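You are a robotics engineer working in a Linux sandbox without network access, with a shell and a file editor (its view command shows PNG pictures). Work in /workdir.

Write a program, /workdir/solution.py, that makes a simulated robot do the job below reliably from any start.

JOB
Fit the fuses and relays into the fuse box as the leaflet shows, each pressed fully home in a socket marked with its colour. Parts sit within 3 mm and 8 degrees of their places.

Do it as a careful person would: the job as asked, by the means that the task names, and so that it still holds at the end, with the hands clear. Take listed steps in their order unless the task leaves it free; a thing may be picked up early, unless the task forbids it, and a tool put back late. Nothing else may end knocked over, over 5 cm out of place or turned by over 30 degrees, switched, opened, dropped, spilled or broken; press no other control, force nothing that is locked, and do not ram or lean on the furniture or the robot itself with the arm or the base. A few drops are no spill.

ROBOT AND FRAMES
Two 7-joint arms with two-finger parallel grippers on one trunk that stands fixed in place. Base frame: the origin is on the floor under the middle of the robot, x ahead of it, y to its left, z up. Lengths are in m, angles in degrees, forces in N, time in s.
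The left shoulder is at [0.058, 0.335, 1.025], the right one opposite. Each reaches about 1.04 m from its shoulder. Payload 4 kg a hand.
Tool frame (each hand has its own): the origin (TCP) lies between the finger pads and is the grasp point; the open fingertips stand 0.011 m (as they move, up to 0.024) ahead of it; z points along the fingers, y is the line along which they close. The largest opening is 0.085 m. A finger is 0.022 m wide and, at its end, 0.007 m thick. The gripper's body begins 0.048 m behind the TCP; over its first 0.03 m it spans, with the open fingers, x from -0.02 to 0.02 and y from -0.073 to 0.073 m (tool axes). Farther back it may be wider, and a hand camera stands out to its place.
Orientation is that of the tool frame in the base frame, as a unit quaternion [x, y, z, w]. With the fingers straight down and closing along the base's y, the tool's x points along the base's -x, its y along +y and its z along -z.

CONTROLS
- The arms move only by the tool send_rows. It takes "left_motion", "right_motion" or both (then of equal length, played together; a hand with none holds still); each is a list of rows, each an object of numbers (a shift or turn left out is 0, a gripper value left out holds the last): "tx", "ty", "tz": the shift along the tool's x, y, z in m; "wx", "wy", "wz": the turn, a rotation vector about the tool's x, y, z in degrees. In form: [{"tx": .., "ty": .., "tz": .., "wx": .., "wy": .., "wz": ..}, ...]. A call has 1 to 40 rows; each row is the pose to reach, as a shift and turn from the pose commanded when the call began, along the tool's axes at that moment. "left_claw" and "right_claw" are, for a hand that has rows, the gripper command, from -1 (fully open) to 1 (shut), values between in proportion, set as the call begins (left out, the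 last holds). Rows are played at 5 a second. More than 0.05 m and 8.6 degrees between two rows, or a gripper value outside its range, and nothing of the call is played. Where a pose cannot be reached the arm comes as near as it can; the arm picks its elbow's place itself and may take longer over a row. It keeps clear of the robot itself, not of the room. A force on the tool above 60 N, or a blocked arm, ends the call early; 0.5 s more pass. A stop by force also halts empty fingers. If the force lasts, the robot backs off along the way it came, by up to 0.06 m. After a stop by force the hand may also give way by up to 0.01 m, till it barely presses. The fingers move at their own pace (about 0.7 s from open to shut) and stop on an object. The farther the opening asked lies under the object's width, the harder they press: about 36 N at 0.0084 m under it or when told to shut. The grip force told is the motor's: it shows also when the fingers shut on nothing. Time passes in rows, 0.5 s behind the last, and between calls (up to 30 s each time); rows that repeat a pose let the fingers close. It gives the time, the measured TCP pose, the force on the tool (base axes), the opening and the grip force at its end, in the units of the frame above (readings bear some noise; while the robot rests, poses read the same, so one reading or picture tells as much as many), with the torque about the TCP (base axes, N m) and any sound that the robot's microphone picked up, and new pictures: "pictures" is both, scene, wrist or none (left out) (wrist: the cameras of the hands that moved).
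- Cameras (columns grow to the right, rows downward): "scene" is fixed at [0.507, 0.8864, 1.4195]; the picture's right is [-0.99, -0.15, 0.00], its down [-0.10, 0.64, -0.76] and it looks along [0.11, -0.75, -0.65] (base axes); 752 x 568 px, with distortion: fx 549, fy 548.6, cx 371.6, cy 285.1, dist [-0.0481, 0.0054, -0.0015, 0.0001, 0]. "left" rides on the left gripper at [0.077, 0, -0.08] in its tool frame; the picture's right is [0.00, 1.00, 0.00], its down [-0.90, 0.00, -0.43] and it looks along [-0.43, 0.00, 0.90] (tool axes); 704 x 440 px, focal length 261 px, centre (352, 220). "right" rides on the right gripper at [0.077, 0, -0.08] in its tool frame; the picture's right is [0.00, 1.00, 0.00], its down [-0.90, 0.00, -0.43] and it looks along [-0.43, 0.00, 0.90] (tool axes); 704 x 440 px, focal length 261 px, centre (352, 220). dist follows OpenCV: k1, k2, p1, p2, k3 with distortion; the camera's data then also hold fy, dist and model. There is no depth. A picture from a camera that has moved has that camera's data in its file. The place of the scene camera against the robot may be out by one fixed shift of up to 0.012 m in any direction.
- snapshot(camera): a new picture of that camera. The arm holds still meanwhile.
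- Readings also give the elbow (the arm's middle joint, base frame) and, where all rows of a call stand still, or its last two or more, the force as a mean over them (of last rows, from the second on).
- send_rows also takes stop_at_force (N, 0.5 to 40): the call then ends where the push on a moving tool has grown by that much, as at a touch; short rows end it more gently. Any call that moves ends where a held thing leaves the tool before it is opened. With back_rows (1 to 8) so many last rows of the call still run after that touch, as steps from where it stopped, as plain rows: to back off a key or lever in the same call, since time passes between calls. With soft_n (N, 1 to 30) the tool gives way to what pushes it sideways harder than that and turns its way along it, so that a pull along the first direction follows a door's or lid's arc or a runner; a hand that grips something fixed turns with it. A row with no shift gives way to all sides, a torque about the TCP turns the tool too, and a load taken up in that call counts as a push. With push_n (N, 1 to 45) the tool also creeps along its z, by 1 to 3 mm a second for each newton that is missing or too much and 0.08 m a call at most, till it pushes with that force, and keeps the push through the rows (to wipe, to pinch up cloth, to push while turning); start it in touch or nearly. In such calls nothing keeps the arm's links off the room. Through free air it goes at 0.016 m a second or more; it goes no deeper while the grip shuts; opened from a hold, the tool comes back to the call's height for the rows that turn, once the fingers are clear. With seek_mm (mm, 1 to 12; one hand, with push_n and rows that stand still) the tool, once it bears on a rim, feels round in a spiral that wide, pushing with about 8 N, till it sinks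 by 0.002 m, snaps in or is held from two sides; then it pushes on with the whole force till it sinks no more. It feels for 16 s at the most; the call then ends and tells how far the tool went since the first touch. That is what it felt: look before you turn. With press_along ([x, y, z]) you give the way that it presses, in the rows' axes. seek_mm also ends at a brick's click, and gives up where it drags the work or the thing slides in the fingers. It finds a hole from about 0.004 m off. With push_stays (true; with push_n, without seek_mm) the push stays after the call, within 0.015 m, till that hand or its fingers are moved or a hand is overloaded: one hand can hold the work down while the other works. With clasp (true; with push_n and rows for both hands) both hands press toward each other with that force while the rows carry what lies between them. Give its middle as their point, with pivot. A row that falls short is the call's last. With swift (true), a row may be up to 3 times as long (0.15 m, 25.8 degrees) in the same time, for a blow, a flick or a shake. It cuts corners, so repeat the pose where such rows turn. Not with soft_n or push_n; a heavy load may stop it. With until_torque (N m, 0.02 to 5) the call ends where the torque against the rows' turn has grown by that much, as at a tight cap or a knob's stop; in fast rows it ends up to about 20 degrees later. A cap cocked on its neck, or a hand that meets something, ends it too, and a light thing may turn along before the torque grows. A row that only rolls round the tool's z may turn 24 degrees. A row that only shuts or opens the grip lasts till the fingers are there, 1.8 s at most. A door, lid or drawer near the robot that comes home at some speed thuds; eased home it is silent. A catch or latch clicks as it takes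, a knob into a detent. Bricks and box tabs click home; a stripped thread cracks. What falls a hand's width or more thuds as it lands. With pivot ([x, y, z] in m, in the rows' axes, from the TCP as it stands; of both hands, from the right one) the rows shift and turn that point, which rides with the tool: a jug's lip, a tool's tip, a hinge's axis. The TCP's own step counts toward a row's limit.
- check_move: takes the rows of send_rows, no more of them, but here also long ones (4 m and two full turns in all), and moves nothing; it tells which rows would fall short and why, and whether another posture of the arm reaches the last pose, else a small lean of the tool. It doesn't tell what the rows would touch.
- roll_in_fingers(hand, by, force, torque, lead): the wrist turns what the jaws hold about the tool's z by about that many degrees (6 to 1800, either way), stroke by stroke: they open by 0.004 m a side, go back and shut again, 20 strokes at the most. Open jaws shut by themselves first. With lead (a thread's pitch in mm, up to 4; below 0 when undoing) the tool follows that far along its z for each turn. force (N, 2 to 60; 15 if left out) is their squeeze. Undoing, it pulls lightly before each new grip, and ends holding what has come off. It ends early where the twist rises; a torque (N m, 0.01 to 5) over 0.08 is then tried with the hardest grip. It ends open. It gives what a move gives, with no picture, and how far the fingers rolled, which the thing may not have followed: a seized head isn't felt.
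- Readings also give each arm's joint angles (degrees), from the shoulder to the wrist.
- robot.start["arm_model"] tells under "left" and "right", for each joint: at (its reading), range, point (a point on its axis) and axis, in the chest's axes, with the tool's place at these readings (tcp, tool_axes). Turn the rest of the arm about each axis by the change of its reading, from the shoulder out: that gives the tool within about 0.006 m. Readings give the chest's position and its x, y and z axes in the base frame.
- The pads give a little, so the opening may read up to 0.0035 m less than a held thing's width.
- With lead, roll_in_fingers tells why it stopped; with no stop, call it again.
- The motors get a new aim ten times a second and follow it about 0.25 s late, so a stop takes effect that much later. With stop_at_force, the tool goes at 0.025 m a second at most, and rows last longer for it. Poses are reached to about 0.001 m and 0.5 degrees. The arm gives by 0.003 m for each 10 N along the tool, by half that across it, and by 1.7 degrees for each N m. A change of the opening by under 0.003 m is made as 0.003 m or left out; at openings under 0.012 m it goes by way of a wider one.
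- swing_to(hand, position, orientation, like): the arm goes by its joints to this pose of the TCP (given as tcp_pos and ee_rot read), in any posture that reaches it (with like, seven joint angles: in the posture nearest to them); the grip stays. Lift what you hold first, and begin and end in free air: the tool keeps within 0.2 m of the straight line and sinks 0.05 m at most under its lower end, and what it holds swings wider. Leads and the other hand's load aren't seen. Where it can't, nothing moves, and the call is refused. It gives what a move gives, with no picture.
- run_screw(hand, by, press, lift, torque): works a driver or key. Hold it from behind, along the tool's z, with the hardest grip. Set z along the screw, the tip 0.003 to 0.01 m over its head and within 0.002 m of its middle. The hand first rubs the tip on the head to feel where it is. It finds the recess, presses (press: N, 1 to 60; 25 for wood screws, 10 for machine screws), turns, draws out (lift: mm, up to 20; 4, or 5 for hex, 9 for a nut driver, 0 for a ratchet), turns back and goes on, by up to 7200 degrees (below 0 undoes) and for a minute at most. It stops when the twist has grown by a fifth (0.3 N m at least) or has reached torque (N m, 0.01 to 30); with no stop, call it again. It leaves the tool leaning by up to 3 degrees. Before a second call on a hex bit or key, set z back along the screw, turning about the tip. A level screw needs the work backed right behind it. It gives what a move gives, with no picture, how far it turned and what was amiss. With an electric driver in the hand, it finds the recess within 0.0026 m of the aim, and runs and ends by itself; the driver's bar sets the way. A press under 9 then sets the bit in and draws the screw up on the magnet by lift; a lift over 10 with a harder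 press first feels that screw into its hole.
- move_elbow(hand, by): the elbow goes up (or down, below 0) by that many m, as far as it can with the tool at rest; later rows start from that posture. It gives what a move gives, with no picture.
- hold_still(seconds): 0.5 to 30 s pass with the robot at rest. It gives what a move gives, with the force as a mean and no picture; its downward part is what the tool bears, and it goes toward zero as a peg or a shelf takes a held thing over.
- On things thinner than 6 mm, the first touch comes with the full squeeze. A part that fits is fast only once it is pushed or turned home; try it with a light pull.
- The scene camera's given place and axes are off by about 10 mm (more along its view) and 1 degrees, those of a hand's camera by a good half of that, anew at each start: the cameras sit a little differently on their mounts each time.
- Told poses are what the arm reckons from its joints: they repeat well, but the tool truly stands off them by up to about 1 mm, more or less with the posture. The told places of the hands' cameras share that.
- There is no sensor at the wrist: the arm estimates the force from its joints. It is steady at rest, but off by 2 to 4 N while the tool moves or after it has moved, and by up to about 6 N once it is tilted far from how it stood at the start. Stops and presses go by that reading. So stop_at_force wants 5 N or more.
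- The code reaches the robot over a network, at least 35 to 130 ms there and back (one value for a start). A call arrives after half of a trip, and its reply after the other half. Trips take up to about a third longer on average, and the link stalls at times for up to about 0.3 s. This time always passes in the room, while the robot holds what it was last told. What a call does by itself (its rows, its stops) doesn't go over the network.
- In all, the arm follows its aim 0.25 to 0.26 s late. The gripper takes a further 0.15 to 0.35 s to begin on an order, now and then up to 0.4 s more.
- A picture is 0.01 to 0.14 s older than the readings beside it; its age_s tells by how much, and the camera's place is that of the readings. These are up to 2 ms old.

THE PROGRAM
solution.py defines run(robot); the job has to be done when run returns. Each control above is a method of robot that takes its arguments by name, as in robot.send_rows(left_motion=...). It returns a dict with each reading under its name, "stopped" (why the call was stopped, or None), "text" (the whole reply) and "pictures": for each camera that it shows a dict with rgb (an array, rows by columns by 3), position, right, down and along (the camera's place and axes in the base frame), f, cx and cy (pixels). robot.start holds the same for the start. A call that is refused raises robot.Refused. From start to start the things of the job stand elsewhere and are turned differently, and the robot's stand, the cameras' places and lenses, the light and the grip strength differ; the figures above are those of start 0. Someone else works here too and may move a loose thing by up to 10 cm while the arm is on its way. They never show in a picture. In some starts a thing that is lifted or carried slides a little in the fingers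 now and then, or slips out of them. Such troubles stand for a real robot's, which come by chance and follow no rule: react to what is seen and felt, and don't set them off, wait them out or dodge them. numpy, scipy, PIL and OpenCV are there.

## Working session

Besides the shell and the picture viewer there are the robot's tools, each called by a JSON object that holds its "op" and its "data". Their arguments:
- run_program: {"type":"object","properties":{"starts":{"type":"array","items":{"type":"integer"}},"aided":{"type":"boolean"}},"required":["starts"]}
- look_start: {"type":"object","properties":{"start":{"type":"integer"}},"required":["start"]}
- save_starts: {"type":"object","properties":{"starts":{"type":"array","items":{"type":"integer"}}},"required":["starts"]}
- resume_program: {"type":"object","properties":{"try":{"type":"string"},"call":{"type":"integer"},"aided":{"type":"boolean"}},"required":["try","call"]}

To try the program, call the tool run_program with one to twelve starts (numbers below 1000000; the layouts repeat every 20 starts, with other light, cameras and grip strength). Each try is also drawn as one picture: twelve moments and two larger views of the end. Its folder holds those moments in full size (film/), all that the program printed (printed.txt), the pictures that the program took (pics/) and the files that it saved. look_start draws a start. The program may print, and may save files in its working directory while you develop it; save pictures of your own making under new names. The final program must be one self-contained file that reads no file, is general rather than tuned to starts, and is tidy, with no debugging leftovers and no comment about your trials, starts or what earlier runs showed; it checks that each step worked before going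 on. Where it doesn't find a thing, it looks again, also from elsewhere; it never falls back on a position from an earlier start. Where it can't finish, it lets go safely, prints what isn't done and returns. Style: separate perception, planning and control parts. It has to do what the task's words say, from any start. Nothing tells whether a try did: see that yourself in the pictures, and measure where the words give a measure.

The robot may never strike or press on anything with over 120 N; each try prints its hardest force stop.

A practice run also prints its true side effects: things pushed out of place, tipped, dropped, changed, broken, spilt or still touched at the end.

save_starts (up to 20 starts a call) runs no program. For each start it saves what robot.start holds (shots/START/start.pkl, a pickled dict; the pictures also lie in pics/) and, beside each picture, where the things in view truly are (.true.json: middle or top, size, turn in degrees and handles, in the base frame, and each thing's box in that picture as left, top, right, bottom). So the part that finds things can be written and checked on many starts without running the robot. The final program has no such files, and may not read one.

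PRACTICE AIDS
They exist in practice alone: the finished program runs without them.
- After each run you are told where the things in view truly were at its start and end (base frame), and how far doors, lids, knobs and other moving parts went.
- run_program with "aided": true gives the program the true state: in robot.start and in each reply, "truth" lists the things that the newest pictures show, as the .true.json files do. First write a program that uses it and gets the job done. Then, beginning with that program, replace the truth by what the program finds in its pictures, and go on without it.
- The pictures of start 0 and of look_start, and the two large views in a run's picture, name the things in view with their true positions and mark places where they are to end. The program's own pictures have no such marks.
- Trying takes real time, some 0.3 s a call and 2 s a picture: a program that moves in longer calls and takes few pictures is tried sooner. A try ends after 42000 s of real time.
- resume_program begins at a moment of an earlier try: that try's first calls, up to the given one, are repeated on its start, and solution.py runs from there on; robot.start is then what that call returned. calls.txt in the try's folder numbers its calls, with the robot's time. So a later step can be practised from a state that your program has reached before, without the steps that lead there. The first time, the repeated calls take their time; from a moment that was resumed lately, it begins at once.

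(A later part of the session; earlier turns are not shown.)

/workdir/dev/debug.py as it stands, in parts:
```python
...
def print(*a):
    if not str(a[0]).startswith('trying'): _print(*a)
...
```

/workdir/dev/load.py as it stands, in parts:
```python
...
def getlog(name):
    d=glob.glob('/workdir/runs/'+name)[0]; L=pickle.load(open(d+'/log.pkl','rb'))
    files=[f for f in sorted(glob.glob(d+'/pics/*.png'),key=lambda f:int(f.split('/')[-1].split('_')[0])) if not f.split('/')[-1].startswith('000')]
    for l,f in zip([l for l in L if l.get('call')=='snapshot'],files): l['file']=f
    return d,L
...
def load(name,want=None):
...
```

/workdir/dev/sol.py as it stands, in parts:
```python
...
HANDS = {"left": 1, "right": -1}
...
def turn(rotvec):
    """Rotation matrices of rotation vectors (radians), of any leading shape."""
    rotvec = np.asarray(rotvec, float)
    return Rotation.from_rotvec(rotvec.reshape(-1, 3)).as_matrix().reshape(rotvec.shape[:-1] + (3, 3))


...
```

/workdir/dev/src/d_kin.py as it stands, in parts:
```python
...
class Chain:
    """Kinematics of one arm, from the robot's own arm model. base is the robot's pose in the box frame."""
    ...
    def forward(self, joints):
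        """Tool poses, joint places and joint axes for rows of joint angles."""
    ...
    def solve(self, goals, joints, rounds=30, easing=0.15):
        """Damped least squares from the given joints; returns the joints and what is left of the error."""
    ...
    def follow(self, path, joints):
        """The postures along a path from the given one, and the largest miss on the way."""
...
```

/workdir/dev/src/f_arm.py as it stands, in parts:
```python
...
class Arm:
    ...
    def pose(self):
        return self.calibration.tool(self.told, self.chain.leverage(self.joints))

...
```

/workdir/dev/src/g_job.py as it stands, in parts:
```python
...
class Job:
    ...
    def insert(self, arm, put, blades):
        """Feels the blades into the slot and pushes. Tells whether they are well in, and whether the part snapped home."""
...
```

```bash
cd /workdir && cat dev/load.py dev/show.py dev/ed.py dev/pl.py dev/cache.py; ls dev/cache; ls runs/013_start4 runs/013_start4/film
```

```text
import sys,pickle,glob,json,time; sys.path.insert(0,'/workdir/dev')
from sol import *
import sol
sol.dbg=lambda *a,**k:None
np.set_printoptions(suppress=True,linewidth=180,precision=1)
def getlog(name):
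    d=glob.glob('/workdir/runs/'+name)[0]; L=pickle.load(open(d+'/log.pkl','rb'))
    files=[f for f in sorted(glob.glob(d+'/pics/*.png'),key=lambda f:int(f.split('/')[-1].split('_')[0])) if not f.split('/')[-1].startswith('000')]
    for l,f in zip([l for l in L if l.get('call')=='snapshot'],files): l['file']=f
    return d,L
class Fake:
    def __init__(s,start): s.start=start
    def snapshot(s,camera):
        p=dict(s.l['reply']['pictures'][camera]); p['rgb']=cv2.imread(s.l['file'])[...,::-1].copy(); return {'pictures':{camera:p}}
def load(name,want=None):
    d,L=getlog(name); fake=Fake(L[0]['reply']); job=Job(fake); arms={a.hand:a for a in job.arms}
    def old(a,mount,base):
        a.calibration=Calibration(base); d=inverse(CAMERA_IN_TOOL)@mount; a.calibration.state[:6]=np.r_[d[:3,3],turn_of(d[:3,:3])]; a.chain.base=base; a.mask_margin=3
    def new(l):
        a=arms[l['hand']]; a.calibration.state=l['state']; a.calibration.guessed_base=l['guessed']; a.chain.base=a.calibration.frames()[1]; a.mask_margin=3
    for l in L:
        if l.get('tag')=='calibrated': old(arms[l['hand']],l['mount'],l['base'])
    seen=set()
    for l in L:
        if l.get('tag')=='learn' and l['state'].any() and l['hand'] not in seen: new(l); seen.add(l['hand'])
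    V=[]
    for i,l in enumerate(L):
        if l.get('tag')=='learn' and l['state'].any(): new(l)
        if l.get('call') in('send_rows','swing_to','hold_still'):
            for a in arms.values():
                if a.hand+'_motion' in l['args'] or l['args'].get('hand')==a.hand: a.reading=l['reply']
        if l.get('call')=='snapshot' and 'file' in l and (want is None or l['n'] in want):
            fake.l=l; a=arms[l['args']['camera']]; v=a.look(); v.tag=L[i+1].get('tag') if i+1<len(L) else None; v.hand=a.hand; v.n=l['n']; v.tool=a.pose; v.opening=a.opening; V.append(v)
    return job,V
NAMES={'ten amp fuse':(SMALL,'red'),'fifteen amp fuse':(SMALL,'blue'),'five amp fuse':(SMALL,'tan'),'twenty amp fuse':(SMALL,'yellow'),'thirty amp fuse':(SMALL,'green'),'large forty amp fuse':(LARGE,'orange'),'large sixty amp fuse':(LARGE,'blue'),'large fifty amp fuse':(LARGE,'red'),'horn relay':(RELAY,'grey'),'fan relay':(RELAY,'green'),'fog relay':(RELAY,'yellow'),'pump relay':(RELAY,'purple')}
def truth(start,base):
    T={}
    for cam in('scene','left','right'):
        for t in json.load(open(f'/workdir/shots/{start%20}/pics/000_{cam}.true.json'))['things']:
            if t['name'] in NAMES: T[(t['name'],tuple(np.round(t['centre'],2)))]=t
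    return [dict(kind=NAMES[t['name']][0],colour=NAMES[t['name']][1],c=apply(base,np.array([t['centre']]))[0],yaw=t['yaw'],tilt=t.get('tilt',0)) for t in T.values()]
def crop(v,p,r=0.03,size=200):
    u=v.project(p); d=(p-v.camera[:3,3])@v.camera[:3,2]; k=size/(2*r/d*v.focal)
    M=np.array([[k,0,size/2-k*u[0]],[0,k,size/2-k*u[1]]])
    return cv2.warpAffine(v.rgb,M,(size,size),flags=cv2.INTER_CUBIC),M
def draw(im,M,v,kind,frame,col=(255,0,255)):
    for b in (kind.body,)+kind.blades:
        u=v.project(apply(frame,b.corners))@M[:,:2].T+M[:,2]
        if b is kind.body:
            for i in range(8):
                for k in(1,2,4):
                    if i&k==0: cv2.line(im,tuple(np.int32(u[i]*16)),tuple(np.int32(u[i|k]*16)),col,1,cv2.LINE_AA,4)
        else: cv2.polylines(im,[cv2.convexHull(np.int32(u*16))],True,(0,255,255),1,cv2.LINE_AA,4)
def sheet(ims,cols,out='/tmp/m.png'):
    ims=list(ims)
    while len(ims)%cols: ims.append(np.zeros_like(ims[0]))
    cv2.imwrite(out,np.vstack([np.hstack(ims[i:i+cols]) for i in range(0,len(ims),cols)])[...,::-1])
def label(im,t): cv2.putText(im,t,(2,12),0,0.42,(0,0,0),3); cv2.putText(im,t,(2,12),0,0.42,(255,255,0),1); return im
import sys,pickle,numpy as np,glob
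np.set_printoptions(suppress=True,linewidth=200,precision=1)
d=glob.glob('/workdir/runs/'+sys.argv[1])[0]
a=int(sys.argv[2]) if len(sys.argv)>2 else 0; b=int(sys.argv[3]) if len(sys.argv)>3 else 1e9
def short(v):
    if isinstance(v,np.ndarray) and v.shape==(4,4): return 'T'+str(v[:3,3]*1e3)
    if isinstance(v,float): return round(v,4)
    return str(v)[:160]
for l in pickle.load(open(d+'/log.pkl','rb')):
    if not a<=l['n']<=b: continue
    if 'call' not in l: print('   #',l['tag'],{k:short(v) for k,v in l.items() if k not in('tag','n')}); continue
    r=l['reply']; A=l['args']; h='left' if 'left_motion' in A or A.get('hand')=='left' else 'right'
    if l['call']=='check_move': print(l['n'],'check',h,len(A[h+'_motion']),r['text'][:200])
    elif l['call']=='snapshot': print(l['n'],'snap',A['camera'])
    else: print(l['n'],l['call'][:5],h[0],len(A.get(h+'_motion',[])),'t',r['clock'],np.array(r[h+'_tcp_pos'])*1e3,'F',np.array(r[h+'_wrist_force']),'w %.1f'%(r[h+'_opening']*1e3),'q',np.round(r[h+'_joint angles']).astype(int),{k:(round(v,2) if isinstance(v,float) else v) for k,v in A.items() if 'motion' not in k},r['stopped'] or '',r.get('heard',''))
def sub(f,a,b):
    f='/workdir/dev/src/'+f; s=open(f).read(); assert s.count(a)==1,(f,s.count(a),a); open(f,'w').write(s.replace(a,b))
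def cut(f,a,b,new):
    """replace from the start of a up to (not including) b; b=None: to the end"""
    f='/workdir/dev/src/'+f; s=open(f).read(); assert s.count(a)==1,(f,s.count(a),a); i=s.index(a); j=len(s) if b is None else s.index(b,i+1)
    open(f,'w').write(s[:i]+new+s[j:])
import sys; sys.path.insert(0,'/workdir/dev')
from load import *
KN={k.name:k for k in KINDS}
def setup(s):
    c=pickle.load(open(f'/workdir/dev/cache/{s}.pkl','rb')); job,_=load(c['name'],want=[])
    job.parts=[Part(KN[k],f,q,p,col) for k,f,q,p,col in c['parts']]
    for p in job.parts:
        q=levelled(p.kind,p.frame[None])[0]; d,a=gap_between(q,p.frame)
        if d<0.0025 and a<6: p.frame=q
    return job
def desc(t): return 'h%4.0f t%2.0f %s'%(np.degrees(np.arctan2(t[1,2],t[0,2])),lean(t),'up' if t[2,0]>0 else 'dn')
if __name__=='__main__':
  for s in map(int,sys.argv[1:]):
    job=setup(s); out=[]; t0=time.time()
    socks=sorted(job.sockets,key=lambda k:(k.step,-k.place[1] if k.kind is LARGE else k.place[1]))
    T=lambda p: job.bare.with_parts([q for q in job.parts if q is not p])
    def move(c,k):
        plans=ranked([x for p in c for x in plan_moves(p,k,T(p),job.arms)[:1]]); tag='move'
        if not plans: plans=ranked([x for p in c for x in plan_drags(p,T(p),job.arms)[:1]]); tag='DRAG'
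        if not plans: out.append(f'STUCK {k} {[p.place*1e3 for p in c]}'); return False
        x=plans[0]; out.append(f'  {tag} {x.arm.hand[0].upper()} {x.merit:.2f} w{x.width*1e3:.1f}+{(x.opening-x.width)*1e3:.0f} {x.part.place*1e3}[{desc(x.pick)}>{desc(x.put)}]'); x.part.frame=levelled(k.kind,(x.put@inverse(x.grip))[None])[0]; out[-1]+=str(x.part.place*1e3)
        return True
    for p in job.parts:
        if BEHIND_BOX.holds(p.place): move([p],[k for k in socks if k.kind is p.kind and k.colour==p.colour][0])
    for k in socks:
        c=[p for p in job.parts if p.kind is k.kind and p.colour==k.colour]
        if not c: out.append('MISSING'); continue
        for hop in range(4):
            plans=ranked([x for p in c for x in plan_fits(p,k,T(p),job.arms)[:1]])
            if plans:
                x=plans[0]; out.append(f'{k.kind.name[0]}{x.arm.hand[0].upper()} {x.merit:.2f} [{desc(x.pick)}>{desc(x.put)}]'+(' HOPS %d'%hop if hop>1 else '')); job.parts.remove(x.part); break
            if not move(c,k): job.parts.remove(c[0]); break
        else: out.append('LOOP')
        k.filled=True; job.bare.add([k.part_block])
    print('start',s,'time %.0f'%(time.time()-t0)); print('\n'.join(out))
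import sys; sys.path.insert(0,'/workdir/dev')
from load import *
for name in sys.argv[1:]:
    job,V=load(name); V=[v for v in V if v.tag=='survey'][:16]
    F=find_parts(V,job.sockets,WORK_AREA,45); P=name_parts(F,job.sockets)
    s=name.split('start')[1]
    pickle.dump(dict(name=name,parts=[(p.kind.name,p.frame,p.quality,p.paint,p.colour) for p in P],extras=[(p.kind.name,p.frame,p.quality,p.paint) for p in F if p not in P]),open(f'/workdir/dev/cache/{s}.pkl','wb'))
0.pkl
1.pkl
10.pkl
11.pkl
12.pkl
13.pkl
14.pkl
15.pkl
16.pkl
17.pkl
18.pkl
19.pkl
2.pkl
3.pkl
4.pkl
5.pkl
6.pkl
7.pkl
8.pkl
9.pkl
runs/013_start4:
calls.txt
film
film.png
log.pkl
pics
printed.txt
solution.py

runs/013_start4/film:
00_0s.png
01_38s.png
02_76s.png
03_124s.png
04_186s.png
05_266s.png
06_378s.png
07_529s.png
08_735s.png
09_860s.png
10_1009s.png
11_1139s.png
```

View /workdir/start0/pics/000_scene.png

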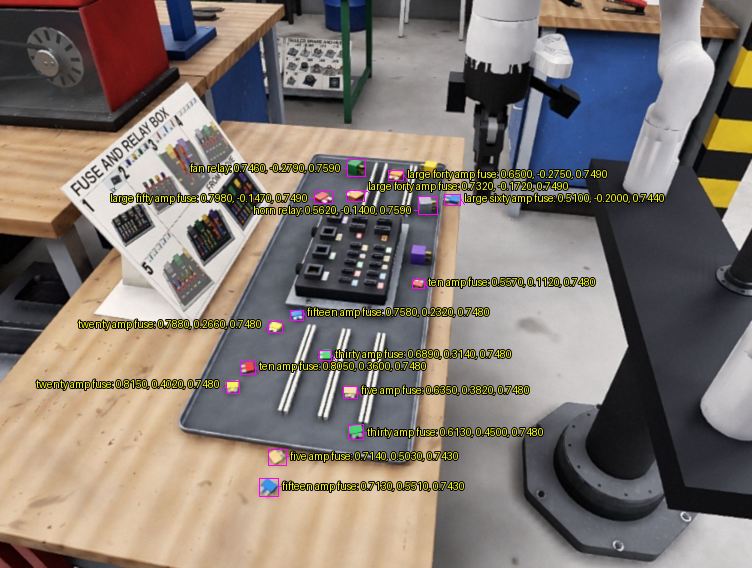

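```bash
cd /workdir && python3 dev/evs.py 013_start4 | cut -c1-420
```

```text
 SURVEY@91:18 
91 MOVE purple relay r (-38 -314 -7)[h136 t12 dn>h30 t12 dn] hov0.62 1.3mm 0d low z-0.5 w28.0/27.8 lai z-0.3 
104 FIT purple relay r (71 -368 -18)[h30 t60 up>h0 t30 dn] hov0.64 1.4mm 0d low z0.9 w28.0/27.8 r81 l83 aim@119 0.73 (-0.3 -0.0 -0.8)(-0.0 -0.0 -0.0) 2.9:5 4.4:7 5.4:11 6.0:14 6.5:17 7.2:20 10.5:21* IN miss(0.2 -0.0 1.7) l84 seat 1.4 0.67 
132 MOVE yellow relay r (47 -227 -13)[h38 t0 up>h-33 t0 dn] hov0.72 1.0mm 1d low z-0.5 w28.0/27.8 SWING lai z0.1 
154 FIT yellow relay r (71 -368 -18)[h30 t60 up>h0 t30 dn] hov0.81 1.2mm 0d low z0.6 w28.0/27.8 r131 l130 aim@169 0.77 (-0.3 -0.1 -0.7)(0.0 -0.1 0.0) 3.3:4 4.1:7 6.1:11 6.5:13 7.0:17 7.5:20 9.5:21 11.9:24* IN miss(0.5 -0.7 1.0) l131 seat 0.4 0.80 
183 MOVE green relay r (49 -174 -14)[h-16 t6 up>h-0 t6 up] SWING hov0.70 1.0mm 1d low z-0.2 w28.0/27.8 lai z0.9 
205 FIT green relay r (55 -360 -18)[h0 t60 up>h0 t30 dn] hov0.68 1.0mm 0d low z0.9 w28.0/27.8 r80 l127 aim@220 0.68 (1.3 -0.1 1.6)(-0.0 -0.2 0.0) 4.0:5 4.9:8 6.4:10 6.9:13 7.5:17 7.9:20 8.5:23 11.7:23* IN miss(-0.2 -0.6 1.2) l158 seat 1.0 0.58 
234 MOVE grey relay r (106 -296 -14)[h52 t12 dn>h-150 t12 dn] SWING hov0.65 0.5mm 0d low z0.5 w28.0/27.8 lai z0.5 
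256 FIT grey relay r (-48 -468 -23)[h30 t60 up>h0 t30 dn] hov0.63 1.0mm 0d low z0.9 w28.0/27.8 r133 l55 aim@270 0.61 (2.7 -0.1 -0.9)(-0.0 -0.8 -0.0) 2.1:5 BLOCKED miss(-0.8 0.0 10.4) r138 l95 aim@277 0.70 (0.3 0.1 0.3)(-0.0 -0.7 -0.0) 1.4:7 BLOCKED miss(0.3 1.5 12.8) r133 lNone aim@284 0.68 (0.5 -0.0 1.1)(-0.0 -0.3 0.0) 4.2:4 5.0:8 5.7:11 7.2:14 7.7:17 8.2:20 8.5:24 8.8:26 13.0:25* IN miss(0.5 0.1 0.1) l143 seat 0.8 
299 MOVE red large fuse r (-38 -377 -15)[h166 t6 dn>h30 t6 dn] SWING hov0.73 1.8mm 0d low z0.5 w28.0/28.2 lai z0.1 
321 FIT red large fuse r (74 -387 -18)[h30 t60 up>h90 t30 dn] hov0.66 0.8mm 0d low z0.9 w28.0/28.2 r96 l117 aim@336 0.56 (0.3 -0.0 -0.5)(0.0 0.3 -0.0) 4.7:5 8.1:7 8.9:10 10.9:11 14.0:12* IN miss(-0.4 0.2 -0.0) l121 seat 0.3 0.74 
347 FIT orange large fuse r (-134 -292 -14)[h6 t42 up>h90 t48 dn] hov0.78 0.6mm 0d low z0.9 w28.4/28.2 r165 l130 aim@361 0.60 (0.9 -0.1 -0.9)(-0.0 0.2 0.0) 4.8:5 6.2:8 8.6:10 9.8:16 10.2:20 14.6:18* IN miss(0.5 -0.3 -0.3) l140 seat 0.5 0.78 
373 MOVE orange large fuse r (9 -155 -14)[h-84 t6 dn>h-0 t6 dn] SWING hov0.59 0.6mm 0d low z0.4 w28.0/28.2 lai z0.4 
395 FIT orange large fuse r (57 -281 -18)[h-0 t60 up>h90 t30 dn] hov0.70 0.5mm 0d low z0.8 w28.0/28.2 r49 l105 aim@410 0.65 (-0.0 -0.1 0.1)(-0.0 -0.3 -0.0) 3.6:5 6.3:6 7.5:8 8.9:11 12.2:13* IN miss(0.3 0.2 1.3) l102 seat 0.7 0.76 
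421 MOVE blue large fuse r (112 -224 -14)[h-47 t12 dn>h-150 t12 dn] SWING hov0.75 0.5mm 0d low z0.6 w28.0/28.2 lai z0.4 
443 FIT blue large fuse r (-62 -467 -23)[h30 t60 up>h90 t30 dn] hov0.76 0.2mm 0d low z0.6 w28.0/28.2 r50 l89 aim@457 0.57 (-0.0 0.2 -0.0)(0.0 0.0 -0.0) 3.8:6 4.9:9 7.9:10 8.4:16 9.2:20 13.2:19* IN miss(-0.0 0.1 0.9) l87 seat 0.2 0.62 
469 FIT yellow fuse l (98 341 -18)[h72 t60 up>h-90 t30 dn] hov0.74 0.6mm 0d low z0.9 w19.2/19.0 l157 r164 aim@484 0.64 (0.0 -0.3 -0.2)(-0.0 -0.3 -0.0) 3.1:5 3.3:11 4.5:13 8.3:12* IN miss(0.0 0.1 0.9) r197 seat 0.7 0.76 
494 MOVE tan fuse l (-128 46 -15)[h-48 t0 up>h-33 t0 dn] hov0.64 1.1mm 0d low z1.0 w19.2/19.0 lai z0.3 
507 FIT tan fuse l (-138 32 -18)[h30 t60 up>h-90 t30 dn] hov0.72 1.1mm 0d low z1.4 w19.2/19.0 l154 r180 aim@522 0.62 (0.1 -0.3 0.0)(-0.0 -0.2 -0.0) 2.1:7 BLOCKED miss(0.8 0.4 6.3) l149 r180 aim@529 0.56 (-0.0 -0.0 -0.0)(-0.0 -0.3 -0.0) 2.6:6 BLOCKED miss(0.5 1.2 5.9) l147 r179 aim@536 0.59 (-0.1 -0.0 0.0)(0.0 -9.2 -0.0) 2.8:5 3.1:10 3.2:14 5.5:16 8.7:18* IN miss(0.1 -0.7 0.1) r218 seat -0.6 0.69 
547 FIT green fuse l (50 287 -18)[h6 t60 up>h-90 t30 dn] hov0.79 1.3mm 0d low z1.3 w19.2/19.0 l149 r182 aim@561 0.55 (-0.3 0.0 -0.7)(-0.0 -0.3 0.0) 2.4:7 BLOCKED miss(0.7 0.1 6.0) l138 r177 aim@568 0.55 (0.0 -0.3 -0.2)(-0.0 -0.1 -0.0) 2.5:5 BLOCKED miss(0.9 1.4 5.9) l142 r183 aim@575 0.57 (-0.2 -0.2 0.7)(-0.0 -8.4 0.0) 2.5:5 BLOCKED miss(0.7 -0.6 5.6) l135 r154 aim@582 0.57 (-0.3 -0.1 0.3)(-0.0 -0.1 -0.0) 2.0:5 BLOCK
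603 FIT green fuse l (50 289 -18)[h6 t60 up>h-90 t30 dn] hov0.76 0.7mm 0d low z1.5 w19.2/19.0 l143 r181 aim@617 0.57 (-0.1 -0.4 -0.5)(-0.0 -0.3 -0.0) 2.3:6 BLOCKED miss(0.7 0.2 6.4) l131 r176 aim@624 0.51 (0.1 -0.1 -0.2)(-0.0 -0.3 0.0) 2.5:6 BLOCKED miss(0.3 1.5 6.0) l140 r179 aim@631 0.58 (-0.2 -0.0 0.3)(0.0 -8.1 0.0) 2.1:6 BLOCKED miss(0.3 -1.9 6.0) l133 r165 aim@638 0.55 (-0.3 -0.0 0.2)(-0.0 -0.2 0.0) 2.1:7 BLOCKE
668 FIT green fuse l (49 289 -18)[h5 t60 up>h-90 t30 dn] hov0.79 0.9mm 0d low z1.2 w19.2/19.0 l149 r182 aim@682 0.60 (-0.6 -0.3 -0.3)(-0.0 -0.3 0.0) 2.9:6 3.0:10 3.1:13 3.9:17 4.0:22 8.5:20* IN miss(-0.3 0.2 -0.2) r212 seat 0.1 0.61 
694 MOVE red fuse l (20 395 -15)[h-52 t0 up>h-33 t0 dn] hov0.69 1.7mm 0d low z1.0 w19.2/19.0 lai z0.8 
707 FIT red fuse l (-138 213 -18)[h30 t60 up>h-90 t30 dn] hov0.79 0.7mm 0d low z1.3 w19.2/19.0 l115 r170 aim@722 0.62 (-1.1 -0.3 -0.7)(-0.0 -0.2 0.0) 2.2:7 BLOCKED miss(0.5 -0.2 5.8) l103 r170 aim@729 0.61 (0.1 -0.2 -0.2)(-0.0 -0.3 0.0) 2.4:6 BLOCKED miss(0.7 1.2 5.3) l104 r171 aim@736 0.53 (-0.0 -0.1 -0.0)(-0.0 -0.4 0.0) 2.8:8 2.9:10 2.8:16 3.0:19 8.4:18* IN miss(-0.7 -1.4 -0.0) r197 seat -1.7 0.56 
747 MOVE blue fuse l (-130 352 -15)[h142 t0 dn>h-123 t0 dn] hov0.73 1.9mm 0d low z0.9 w19.2/19.0 lai z0.8 
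760 FIT blue fuse l (-133 374 -18)[h-60 t60 up>h-90 t30 dn] hov0.83 1.1mm 0d low z0.8 w19.2/19.0 l87 r159 aim@775 0.62 (-1.0 -0.2 -0.4)(-0.0 -0.2 -0.0) 2.7:7 2.9:11 3.4:16 8.0:14* IN miss(-0.6 -0.2 0.6) r162 seat 0.1 0.71 
785 MOVE green fuse l (98 235 -14)[h41 t6 up>h-150 t6 up] hov0.73 0.4mm 0d low z0.8 w19.2/19.0 SWING lai z0.5 
807 FIT green fuse r (-139 213 -18)[h30 t60 up>h90 t30 dn] hov0.76 1.3mm 0d low z1.2 w19.2/19.0 r74 l158 aim@823 0.62 (-0.6 -0.0 -0.4)(0.0 -0.2 -0.0) 3.4:6 4.1:12 4.1:15 6.2:17 9.0:18* IN miss(0.5 -0.2 0.2) l188 seat 0.2 0.68 
834 FIT yellow fuse l (-130 271 -13)[h149 t42 dn>h-90 t48 up] hov0.56 3.5mm 1d 
837 MOVE yellow fuse l (-134 274 -15)[h169 t0 up>h-63 t0 up] hov0.66 4.3mm 1d 
841 FIT yellow fuse l (-129 271 -14)[h149 t42 dn>h-90 t48 up] HITCH@841 the left arm does not reach there 
843 FIT yellow fuse l (-129 271 -14)[h149 t42 dn>h-90 t48 up] HITCH@843 the left arm does not reach there 
844 FIT yellow fuse l (-129 271 -14)[h149 t42 dn>h-90 t48 up] HITCH@844 the left arm does not reach there 
844 FIT yellow fuse l (-129 271 -14)[h149 t42 dn>h-90 t48 up] HITCH@844 the left arm does not reach there 
844 FIT yellow fuse l (-129 271 -14)[h149 t42 dn>h-90 t48 up] HITCH@844 the left arm does not reach there 
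844 FIT yellow fuse l (-129 271 -14)[h149 t42 dn>h-90 t48 up] HITCH@844 the left arm does not reach there
```

```bash
cd /workdir && python3 - <<'E'
import pickle,numpy as np
np.set_printoptions(suppress=True,precision=3,linewidth=200)
s=pickle.load(open('shots/0/start.pkl','rb'))
for h in('left','right'):
    m=s['arm_model'][h]; print(h); print(np.array(m['range']).T); print(m['at']); print(np.array(m['point'])); print(np.array(m['axis']))
E
python3 dev/show.py 013_start4 132 156 | cut -c1-230; python3 dev/evs.py 013_start0 | cut -c1-260
```

```text
left
[[-175. -126. -175.    2. -175. -117. -175.]
 [ 175.  126.  175.  145.  175.  117.  175.]]
[-22.19, 22.1, -47.55, 82.38, 16.28, 82.73, 154.69]
[[ 0.06   0.33  -0.128]
 [ 0.058  0.335  0.   ]
 [ 0.129  0.371  0.195]
 [ 0.2    0.395  0.392]
 [ 0.384  0.301  0.366]
 [ 0.479  0.256  0.353]
 [ 0.479  0.256  0.185]]
[[ 0.     0.    -1.   ]
 [-0.378  0.926  0.   ]
 [ 0.348  0.142  0.926]
 [ 0.378  0.883 -0.278]
 [ 0.896 -0.424 -0.129]
 [ 0.428  0.904  0.   ]
 [-0.002  0.001 -1.   ]]
right
[[-175. -126. -175.    2. -175. -117. -175.]
 [ 175.  126.  175.  145.  175.  117.  175.]]
[0.34, 18.72, -37.5, 79.13, 11.33, 85.87, 142.84]
[[ 0.06  -0.33  -0.128]
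 [ 0.06  -0.335  0.   ]
 [ 0.128 -0.341  0.199]
 [ 0.191 -0.336  0.4  ]
 [ 0.353 -0.205  0.386]
 [ 0.438 -0.141  0.379]
 [ 0.438 -0.141  0.211]]
[[ 0.     0.     1.   ]
 [-0.006  1.     0.   ]
 [-0.321 -0.002 -0.947]
 [-0.581  0.79   0.195]
 [-0.795 -0.603  0.072]
 [-0.604  0.797 -0.001]
 [-0.001  0.     1.   ]]
132 snap left
   # box_view {'hand': 'left', 'guess': 'T[ 60.1  81.4 177.4]', 'camera': 'T[ 60.2  80.5 178.2]', 'edges': '84'}
   # learn {'hand': 'left', 'state': '[-0. -0.  0.  0. -0. -0. -0. -0.  0.  0.  0.  0. -0.  0.  0. -0. -0. -0.  0.]', 'guessed': 'T[-684.7   38.4 -792.5]'}
   # seated {'result': '(np.float64(0.0013715999660446968), np.float64(0.6711517539289436))'}
   # plan {'what': 'move', 'part': 'yellow relay', 'hand': 'right', 'pick': 'T[  47.3 -227.5  -13.3]', 'put': 'T[  72.1 -367.5  -12.9]', 'merit': np.float64(-0.0543)}
133 check right 22 every row is in reach
134 send_ r 21 t 175.0 [ 735.2 -257.3  809.6] F [ 0.  -1.  -0.7] w 35.6 q [ -1  66 -23  42  21  75  33] {'right_claw': 0.16}  
135 snap right
   # hover {'kind': 'relay', 'colour': 'yellow', 'old': 'T[  37.3 -238.5  -25.1]', 'frame': 'T[  36.8 -239.4  -25.1]', 'share': np.float64(0.7234), 'moved': '(np.float64(0.9835312177639106), np.float64(0.8483801356727871))', 'pain
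136 send_ r 2 t 176.2 [ 734.3 -258.8  803.5] F [ 0.2 -1.   0.5] w 35.6 q [ -1  66 -23  43  21  74  34] {'right_claw': 0.16}  
137 send_ r 8 t 178.4 [ 735.3 -258.4  769.3] F [ 1.5 -1.7  1.4] w 35.6 q [ -1  68 -22  44  22  70  33] {'stop_at_force': 10}  
   # lowered {'off': '[ 0.5 -0.  -0.5]', 'force': '[ 1.5 -1.7  1.4]'}
138 send_ r 3 t 180.0 [ 735.3 -258.4  769.6] F [ 1.4 -1.6  1.5] w 28.0 q [ -1  68 -22  44  22  70  33] {'right_claw': 1.0}  
   # shut {'opening': 0.028, 'width': np.float64(0.0278)}
139 send_ r 4 t 181.4 [ 735.5 -259.   810.4] F [ 0.  -0.4 -1.1] w 28.0 q [ -1  66 -22  42  21  75  34] {}  
140 check right 30 right hand would fall short: row 24, 25, 26, 27, 28, 29, 30 (row 24: joint 7 at its end (1 is at the shoulder); short by 0.002 m and 36.0 degrees; another posture of the arm reaches the last pose)
141 check right 32 right hand would fall short: row 26, 27, 28, 29, 30, 31, 32 (row 26: joint 7 at its end (1 is at the shoulder); short by 0.001 m and 31.0 degrees; another posture of the arm reaches the last pose)
142 check right 32 right hand would fall short: row 26, 27, 28, 29, 30, 31, 32 (row 26: joint 7 at its end (1 is at the shoulder); short by 0.002 m and 27.0 degrees; another posture of the arm reaches the last pose)
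143 check right 38 right hand would fall short: row 32, 33, 34, 35, 36, 37, 38 (row 32: joint 7 at its end (1 is at the shoulder); short by 0.001 m and 34.0 degrees; another posture of the arm reaches the last pose)
144 check left 16 every row is in reach
145 send_ l 16 t 186.2 [418.5 499.8 979. ] F [ 1.9  0.4 -0.1] w 85.2 q [-95  46 -96 111  43  60  12] {}  
146 check right 8 every row is in reach
147 send_ r 8 t 188.5 [ 607.4 -259.   983.2] F [-1.  -1.4 -1.2] w 28.0 q [ -7  39 -28  67  18  78  29] {}  
   # swing {'hand': 'right', 'goal': 'T[  72.1 -367.5   27.1]'}
148 swing r 0 t 197.1 [ 607.9 -397.4  982.9] F [-0.5 -0.3 -0.9] w 28.0 q [  12   39   37   69  -22   80 -127] {'hand': 'right', 'position': [0.6077887741357486, -0.3973500621413596, 0.9832070192160618], 'orientation': [-0.25794124
149 check right 10 every row is in reach
150 send_ r 9 t 199.7 [ 760.  -396.6  810.1] F [-0.1 -2.2  0.3] w 28.0 q [   2   70   32   32  -30   82 -136] {}  
151 send_ r 3 t 200.9 [ 759.9 -398.5  782.5] F [-0.7 -1.   0.4] w 28.0 q [   2   72   32   33  -31   80 -134] {}  
152 send_ r 5 t 202.5 [ 759.6 -397.9  770.2] F [-0.7 -1.3  1.4] w 28.0 q [   2   73   32   34  -31   78 -135] {'stop_at_force': 6}  
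   # laid {'off': '[-0.2 -0.2  0.1]', 'force': '[-0.7 -1.3  1.4]', 'opening': 0.028}
153 send_ r 3 t 204.1 [ 759.5 -397.6  770.1] F [-0.6 -1.1  0.8] w 36.4 q [   2   72   32   34  -31   78 -135] {'right_claw': 0.16}  
154 send_ r 4 t 205.4 [ 759.9 -398.5  810.4] F [-0.1 -0.4 -2.9] w 36.4 q [   2   70   32   32  -30   82 -136] {}  
   # plan {'what': 'fit', 'part': 'yellow relay', 'hand': 'right', 'pick': 'T[  71.2 -368.   -18. ]', 'put': 'T[ 46.7 -30.   41.5]', 'merit': np.float64(0.8391)}
155 check right 29 every row is in reach
156 send_ r 22 t 210.9 [ 758.9 -397.4  828.1] F [-0.6 -2.6 -0.6] w 36.4 q [-48  66 -50  90 -11   6  53] {'right_claw': 0.16}  
 SWING SURVEY@98:18 
98 MOVE purple relay r (-119 -29 -14)[h179 t6 dn>h-30 t6 dn] hov0.58 0.8mm 0d low z-0.5 w27.9/27.8 lai z0.1 
111 FIT purple relay r (72 -292 -16)[h-30 t54 up>h0 t36 dn] hov0.69 1.1mm 0d low z0.5 w27.9/27.8 r26 l52 aim@126 0.68 (-0.5 0.1 0.1)(0.0 -0.4 0.0) 3.0:7 3.8:10 5.3:14 5.8:17 6.8:21 7.3:26 9.5:28 11.0:29* IN miss(0.1 0.1 2.3) l69 seat -0.2 0.62 
140 FIT yellow relay l (-134 -371 -18)[h-9 t60 up>h0 t30 dn] SWING HITCH@163 the left arm refused: it found no way there; nothing moved 
163 FIT yellow relay l (-134 -371 -18)[h-9 t60 up>h0 t30 dn] SWING HITCH@186 the left arm refused: it found no way there; nothing moved 
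186 FIT yellow relay l (-134 -371 -18)[h-9 t60 up>h0 t30 dn] SWING HITCH@209 the left arm refused: it found no way there; nothing moved 
209 FIT yellow relay l (-134 -371 -18)[h-9 t60 up>h0 t30 dn] SWING HITCH@232 the left arm refused: it found no way there; nothing moved 
232 FIT yellow relay l (-134 -371 -18)[h-9 t60 up>h0 t30 dn] SWING HITCH@255 the left arm refused: it found no way there; nothing moved 
255 FIT yellow relay l (-134 -371 -18)[h-9 t60 up>h0 t30 dn] SWING HITCH@278 the left arm refused: it found no way there; nothing moved 
278 FIT yellow relay l (-134 -371 -18)[h-9 t60 up>h0 t30 dn] SWING HITCH@301 the left arm refused: it found no way there; nothing moved 
301 FIT yellow relay l (-134 -371 -18)[h-9 t60 up>h0 t30 dn] SWING HITCH@324 the left arm refused: it found no way there; nothing moved
```

```bash
cd /workdir && cat > /tmp/q.py <<'E'
import sys; sys.path.insert(0,'/workdir/dev')
from load import *
# compare the real arm's joint change per call with min-norm tracking
rows=[]
for name in ('013_start4','013_start9','012_start0','013_start13'):
    d,L=getlog(name); st=L[0]['reply']; ch={h:Chain(st,h,np.eye(4)) for h in HANDS}; last={h:st for h in HANDS}
    for l in L:
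        if l.get('call') not in('send_rows','swing_to'): continue
        for h in HANDS:
            if h+'_motion' in l['args'] and len(l['args'][h+'_motion'])>9 and not l['reply']['stopped']:
                r0=last[h]; T0=pose(Rotation.from_quat(r0[h+'_ee_rot']).as_matrix(),r0[h+'_tcp_pos']); q0=np.radians(r0[h+'_joint angles']); q1=np.radians(l['reply'][h+'_joint angles'])
                T0=ch[h].forward(q0[None])[0][0]
                path=[T0@pose(turn(np.radians([r['wx'],r['wy'],r['wz']])),[r['tx'],r['ty'],r['tz']]) for r in l['args'][h+'_motion']]
                rows.append((name,l['n'],h,q0,q1,np.array(path),st))
            if h+'_motion' in l['args'] or l['args'].get('hand')==h: last[h]=l['reply']
pickle.dump(rows,open('/tmp/rows.pkl','wb'))
print(len(rows))
for name,n,h,q0,q1,path,st in rows[:200:5]:
    c=Chain(st,h,np.eye(4)); q=q0[None]
    for g in path: q,_=c.solve(g[None],q,6,0.0)
    t,_=c.follow(path,q0)
    print(n,h[0],len(path),np.degrees(q0).round().astype(int),np.degrees(q1).round().astype(int),'minnorm',np.degrees(q[0]-q1).round().astype(int),'mine',np.degrees(t[-1]-q1).round().astype(int))
E
python3 /tmp/q.py
```

```text
330
2 l 21 [ -39    6    5   97    0   78 -136] [ 16  32 -31  84  38  55 -75] minnorm [-1  0 -2  0  1  1 -1] mine [ 4 -2  7  0 -5 -2  3]
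93 r 11 [-47  52 -46  80  43  40  -8] [-19  62 -35  57  23  76 -54] minnorm [0 0 0 0 0 0 0] mine [ 4 -2 10  0 -9 -1  5]
134 r 21 [  4  52 -36  78  64  43 114] [ -1  66 -23  42  21  75  33] minnorm [0 0 0 0 0 0 0] mine [  3  -1  12   0 -11  -1   4]
189 l 15 [ -18  101 -105   40   35   71   84] [-94  46 -96 111  43  60  12] minnorm [0 0 0 0 0 1 0] mine [  2 -20  23   0 -29 -12  30]
252 r 22 [   2   68   21   36  -31   73 -114] [-11  62   1  50   7  77  39] minnorm [0 0 0 0 0 0 0] mine [-1  0 -3  0  2  0 -1]
317 r 20 [-8 56 -2 62  1 68 -7] [  -2   67   25   38  -28   74 -132] minnorm [ 0  0  1  0 -1  0  0] mine [0 0 0 0 0 0 0]
356 r 20 [ -6  39  -4 136   6 -37   4] [-18  59 -35  75 -24  53 -77] minnorm [-1  0 -1  0  1 -1 -1] mine [ 1 -1  3  0 -3  0  2]
408 l 17 [-95  42 -91 110  37  56  18] [-14  93 -92  58  42  53  65] minnorm [0 0 0 0 0 0 0] mine [  1  -8  17   0 -23  -5  12]
455 l 17 [-95  42 -92 111  37  56  17] [-29 102 -83  94  62  13  42] minnorm [ 0  1 -1  0  1  1  0] mine [  0  -3   4   0 -19  -3  16]
503 l 17 [ 38  51  12  72 -10  58  21] [ 26  53 -14  70  13  58 109] minnorm [0 0 0 0 0 0 0] mine [-2  1 -3  0  3  1 -2]
590 l 18 [ 24  58  20  52 -40  72 -90] [ 24  56  15 111 -17 -43  -9] minnorm [-1  0 -1  0  0  0  1] mine [ 3  0  4  0  3  1 -5]
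703 l 13 [ 0 59  9 54 -9 67 74] [ 10  44 -10  90   9  47 127] minnorm [-1  0 -1 -1  2  1 -2] mine [ -5   2 -10  -1   9   2  -8]
762 l 21 [ 34  55  61  94 -53  64 -78] [-24  51  11 109 -78  64 134] minnorm [-1  0 -1  0  0 -1  0] mine [-24   3 -36  -1  19 -24 -12]
811 r 18 [-23  10  20 113 -28  53  83] [  93   76   62  105 -162   32   99] minnorm [-2 -4 -5  0 -6 -2 10] mine [  4   9  13   0  12   5 -23]
2 r 22 [  5  35 -35  73  19  78 141] [-40  10   0 112 -23  51  78] minnorm [ 2  0  2  0 -1  0  1] mine [-4  0 -5  0  1  0 -1]
70 r 12 [-11  65 -52  88   2  11  63] [ 42  62  24  42  -8  56 -32] minnorm [ 0  0  1  0 -2  0  1] mine [0 0 0 0 0 0 0]
221 r 13 [-26  64 -49  92 -11  23  88] [ 48  63  46  49 -33  56 -18] minnorm [ -5  -3 -16   0  17  -3  -7] mine [ -6  -3 -19  -1  21  -3  -9]
269 r 23 [ 52  57  20  66  23  30 118] [-19  10  24 113 -29  53  84] minnorm [1 0 1 0 0 0 0] mine [-14   0 -17   0   4  -2  -4]
307 r 21 [ 37  69  38  46 -12  52 129] [ 13  59  45  69 -52  80  28] minnorm [ 0  0  1  0 -1  0  0] mine [ -8  -4 -20   0  15  -8  -8]
345 r 23 [ 11  80   4  38 -85  76 115] [ 37  62  61  74 -51  71 -47] minnorm [ 0  0 -1  0  1  0  0] mine [ -9  -8 -24  -1  21 -10 -12]
366 r 13 [  0  12  47 114 -34  56  90] [  51   68   55  100 -155   16   97] minnorm [-1 -1 -2  0 -6 -1  8] mine [  4   5   9   0  17   5 -24]
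6 r 22 [  0  19 -38  79  11  86 143] [-38  10   1 112 -23  51  78] minnorm [0 0 1 0 0 0 0] mine [-3  0 -4  0  1  0 -1]
100 r 15 [-15  40  -5  88  -3  28  14] [ 35  60   2  53  -5  73 -32] minnorm [ 0  0  0 -1  0  1  0] mine [ 0  0  0 -1  0  1  0]
147 r 23 [ 57  73  61  88 -29  12 -46] [  64   69   76   76  -72   47 -169] minnorm [ 1  4  7  0 -6  5  1] mine [  2   9  15   0 -13  11   2]
224 l 22 [ 19  58 -37  59  60  55 116] [ 25  75 -15  51  30  -4 -11] minnorm [ 0  0  0  0  1  0 -1] mine [ -1   1  -3   0 -16   1  19]
258 l 22 [ 25  75 -15  51  31  -4 -12] [-95  37 -86 110  30  54  24] minnorm [ 0 -1  0  1 -1 -1  1] mine [  1  -7   9   1 -12  -4  11]
288 r 11 [ 22  47  54  93 -67  46  59] [ 55  64  65  62 -55  58  -1] minnorm [0 0 0 0 0 0 0] mine [ -4  -5 -13   0  14  -6  -6]
316 r 10 [ 32  49  56  92 -64  45  47] [ 48  70  65  41 -54  65 -12] minnorm [ 0  0  0  1 -1  0  0] mine [ -2  -3 -13   0  14  -4  -4]
345 l 21 [  85   75   40   62   38   30 -103] [ 20  52 -25  72  57  42  94] minnorm [ 0  0  1  0  0 -1  0] mine [ 3 -1  6  0 -5 -3  2]
384 l 20 [ 91  80  56  62   7  27 -84] [ 24  51 -17  73  51  38  97] minnorm [0 0 0 0 0 1 0] mine [ 1  0  2  0 -2  0  1]
428 l 20 [ 17  52 -25  68  51  45 120] [ 86  73  47  68  21  22 -73] minnorm [0 0 0 0 0 0 0] mine [  1   1   4   0 -10  -1   7]
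467 l 20 [ 16  52 -28  69  54  46 118] [ 86  73  48  68  20  21 -72] minnorm [-2 -2 -6  0 13  2 -9] mine [ 1  0  1  0 -3  0  2]
506 l 20 [ 16  52 -28  68  53  47 119] [ 87  74  50  70  17  20 -70] minnorm [-2 -2 -6 -1 13  2 -9] mine [ 0  0  0  0 -2  0  1]
545 l 21 [ 16  52 -28  68  53  46 119] [ 89  77  53  68  12  21 -76] minnorm [ -2  -2  -6   0  14   1 -10] mine [ 0  0  0  0 -1  0  1]
584 l 21 [ 16  52 -27  69  52  46 119] [ 88  75  48  67  23  22 -83] minnorm [ 0  0  0  1  1  0 -1] mine [  2   2   5   1 -13  -1   9]
630 l 22 [ 90  78  51  65  18  24 -90] [ 15  19  70 113 137 -63 -81] minnorm [-4 -3 -7  0  3  3 -4] mine [-12  -6 -18   0   7   6  -8]
669 l 22 [ 90  78  53  65  14  22 -87] [ 15  17  68 114 140 -61 -83] minnorm [ -7  -3 -11   0   3   3  -4] mine [-14  -4 -19   0   6   5  -7]
714 r 21 [ 12  73  46  27 -43  87 157] [ 54  75  75  91 -80  29  30] minnorm [ 0  1  2  0 -1  1  0] mine [ -6 -11 -18   0  31 -15 -20]
782 r 10 [ 50  67  53  93  -6   3 -60] [ 56  30  27 112   4  20 -38] minnorm [-1  0 -1  0  1  0 -1] mine [-1  0 -1  0  1  0 -1]
980 r 22 [ 37  62 -12  54  49  45 110] [24 43  5 82 -4 55 -1] minnorm [ 0  0  1  0 -1  0  1] mine [ 2  0  3  0 -3  0  2]
```

```bash
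cd /workdir && python3 dev/show.py 013_start0 140 164 | cut -c1-250; python3 - <<'E'
import pickle,glob,re,collections
C=collections.Counter()
for f in glob.glob('/workdir/runs/01[23]*/log.pkl'):
    for l in pickle.load(open(f,'rb')):
        if l.get('call')=='check_move':
            t=l['reply']['text']; m=re.search(r'\(row \d+: ([^;]*);',t); C[re.sub(r'[\d.]+ m','',m.group(1)) if m else t[:30]]+=1
for k,v in C.most_common(): print(v,k)
E
```

```text
140 snap left
   # box_view {'hand': 'left', 'guess': 'T[ 59.8  92.3 193.6]', 'camera': 'T[ 59.6  90.3 194.7]', 'edges': '69'}
   # learn {'hand': 'left', 'state': '[-0. -0. -0. -0. -0.  0. -0. -0. -0.  0.  0.  0. -0.  0. -0. -0. -0. -0.  0.]', 'guessed': 'T[-683.8  -66.1 -780. ]'}
   # seated {'result': '(np.float64(-0.0002389202859933888), np.float64(0.6204544265034395))'}
   # plan {'what': 'fit', 'part': 'yellow relay', 'hand': 'left', 'pick': 'T[-134.2 -371.   -18. ]', 'put': 'T[ 46.7 -30.   41.5]', 'merit': np.float64(0.7852)}
141 check right 28 right hand would fall short: row 24, 25, 26, 27, 28 (row 24: joint 6, 7 at its end (1 is at the shoulder); short by 0.004 m and 78.0 degrees; another posture of the arm reaches the last pose)
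142 check right 31 right hand would fall short: row 26, 27, 28, 29, 30, 31 (row 26: joint 6, 7 at its end (1 is at the shoulder); short by 0.005 m and 90.0 degrees; another posture of the arm reaches the last pose)
143 check right 34 right hand would fall short: row 25, 26, 27, 28, 29, 30, 31, 32, 33, 34 (row 25: joint 7 at its end (1 is at the shoulder); short by 0.001 m and 129.0 degrees; another posture of the arm reaches the l
144 check right 21 right hand would fall short: row 12, 13, 14, 15, 16, 17, 18, 19, 20, 21 (row 12: joint 7 at its end (1 is at the shoulder); short by 0.008 m and 143.0 degrees; another posture of the arm reaches the l
145 check right 28 right hand would fall short: row 24, 25, 26, 27, 28 (row 24: joint 6, 7 at its end (1 is at the shoulder); short by 0.004 m and 78.0 degrees; another posture of the arm reaches the last pose)
146 check right 31 right hand would fall short: row 26, 27, 28, 29, 30, 31 (row 26: joint 6, 7 at its end (1 is at the shoulder); short by 0.005 m and 90.0 degrees; another posture of the arm reaches the last pose)
147 check right 34 right hand would fall short: row 25, 26, 27, 28, 29, 30, 31, 32, 33, 34 (row 25: joint 7 at its end (1 is at the shoulder); short by 0.001 m and 129.0 degrees; another posture of the arm reaches the l
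148 check right 21 right hand would fall short: row 12, 13, 14, 15, 16, 17, 18, 19, 20, 21 (row 12: joint 7 at its end (1 is at the shoulder); short by 0.008 m and 143.0 degrees; another posture of the arm reaches the l
149 check right 28 right hand would fall short: row 24, 25, 26, 27, 28 (row 24: joint 6, 7 at its end (1 is at the shoulder); short by 0.004 m and 78.0 degrees; another posture of the arm reaches the last pose)
150 check right 31 right hand would fall short: row 26, 27, 28, 29, 30, 31 (row 26: joint 6, 7 at its end (1 is at the shoulder); short by 0.005 m and 90.0 degrees; another posture of the arm reaches the last pose)
151 check right 34 right hand would fall short: row 25, 26, 27, 28, 29, 30, 31, 32, 33, 34 (row 25: joint 7 at its end (1 is at the shoulder); short by 0.001 m and 129.0 degrees; another posture of the arm reaches the l
152 check right 21 right hand would fall short: row 12, 13, 14, 15, 16, 17, 18, 19, 20, 21 (row 12: joint 7 at its end (1 is at the shoulder); short by 0.008 m and 143.0 degrees; another posture of the arm reaches the l
153 check right 28 right hand would fall short: row 24, 25, 26, 27, 28 (row 24: joint 6, 7 at its end (1 is at the shoulder); short by 0.004 m and 78.0 degrees; another posture of the arm reaches the last pose)
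154 check right 31 right hand would fall short: row 26, 27, 28, 29, 30, 31 (row 26: joint 6, 7 at its end (1 is at the shoulder); short by 0.005 m and 90.0 degrees; another posture of the arm reaches the last pose)
155 check right 34 right hand would fall short: row 25, 26, 27, 28, 29, 30, 31, 32, 33, 34 (row 25: joint 7 at its end (1 is at the shoulder); short by 0.001 m and 129.0 degrees; another posture of the arm reaches the l
156 check right 21 right hand would fall short: row 12, 13, 14, 15, 16, 17, 18, 19, 20, 21 (row 12: joint 7 at its end (1 is at the shoulder); short by 0.008 m and 143.0 degrees; another posture of the arm reaches the l
157 check right 28 right hand would fall short: row 24, 25, 26, 27, 28 (row 24: joint 6, 7 at its end (1 is at the shoulder); short by 0.004 m and 78.0 degrees; another posture of the arm reaches the last pose)
158 check right 31 right hand would fall short: row 26, 27, 28, 29, 30, 31 (row 26: joint 6, 7 at its end (1 is at the shoulder); short by 0.005 m and 90.0 degrees; another posture of the arm reaches the last pose)
159 check right 34 right hand would fall short: row 25, 26, 27, 28, 29, 30, 31, 32, 33, 34 (row 25: joint 7 at its end (1 is at the shoulder); short by 0.001 m and 129.0 degrees; another posture of the arm reaches the l
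160 check right 21 right hand would fall short: row 12, 13, 14, 15, 16, 17, 18, 19, 20, 21 (row 12: joint 7 at its end (1 is at the shoulder); short by 0.008 m and 143.0 degrees; another posture of the arm reaches the l
161 check left 6 every row is in reach
162 send_ l 6 t 194.9 [607.4 105.8 983.1] F [ 1.3  0.9 -2.5] w 84.7 q [-41  86 -88  82  14  50  79] {}  
   # swing {'hand': 'left', 'goal': 'T[-134.2 -371.    22. ]'}
   # hitch {'why': 'the left arm refused: it found no way there; nothing moved'}
   # plan {'what': 'fit', 'part': 'yellow relay', 'hand': 'left', 'pick': 'T[-134.2 -371.   -18. ]', 'put': 'T[ 46.7 -30.   41.5]', 'merit': np.float64(0.7852)}
164 check right 28 right hand would fall short: row 24, 25, 26, 27, 28 (row 24: joint 6, 7 at its end (1 is at the shoulder); short by 0.004 m and 78.0 degrees; another posture of the arm reaches the last pose)
827 every row is in reach
189 joint 7 at its end (1 is at the shoulder)
121 joint 6, 7 at its end (1 is at the shoulder)
6 joint 4 at its end (1 is at the shoulder)
6 joint 5, 7 at its end (1 is at the shoulder)
```

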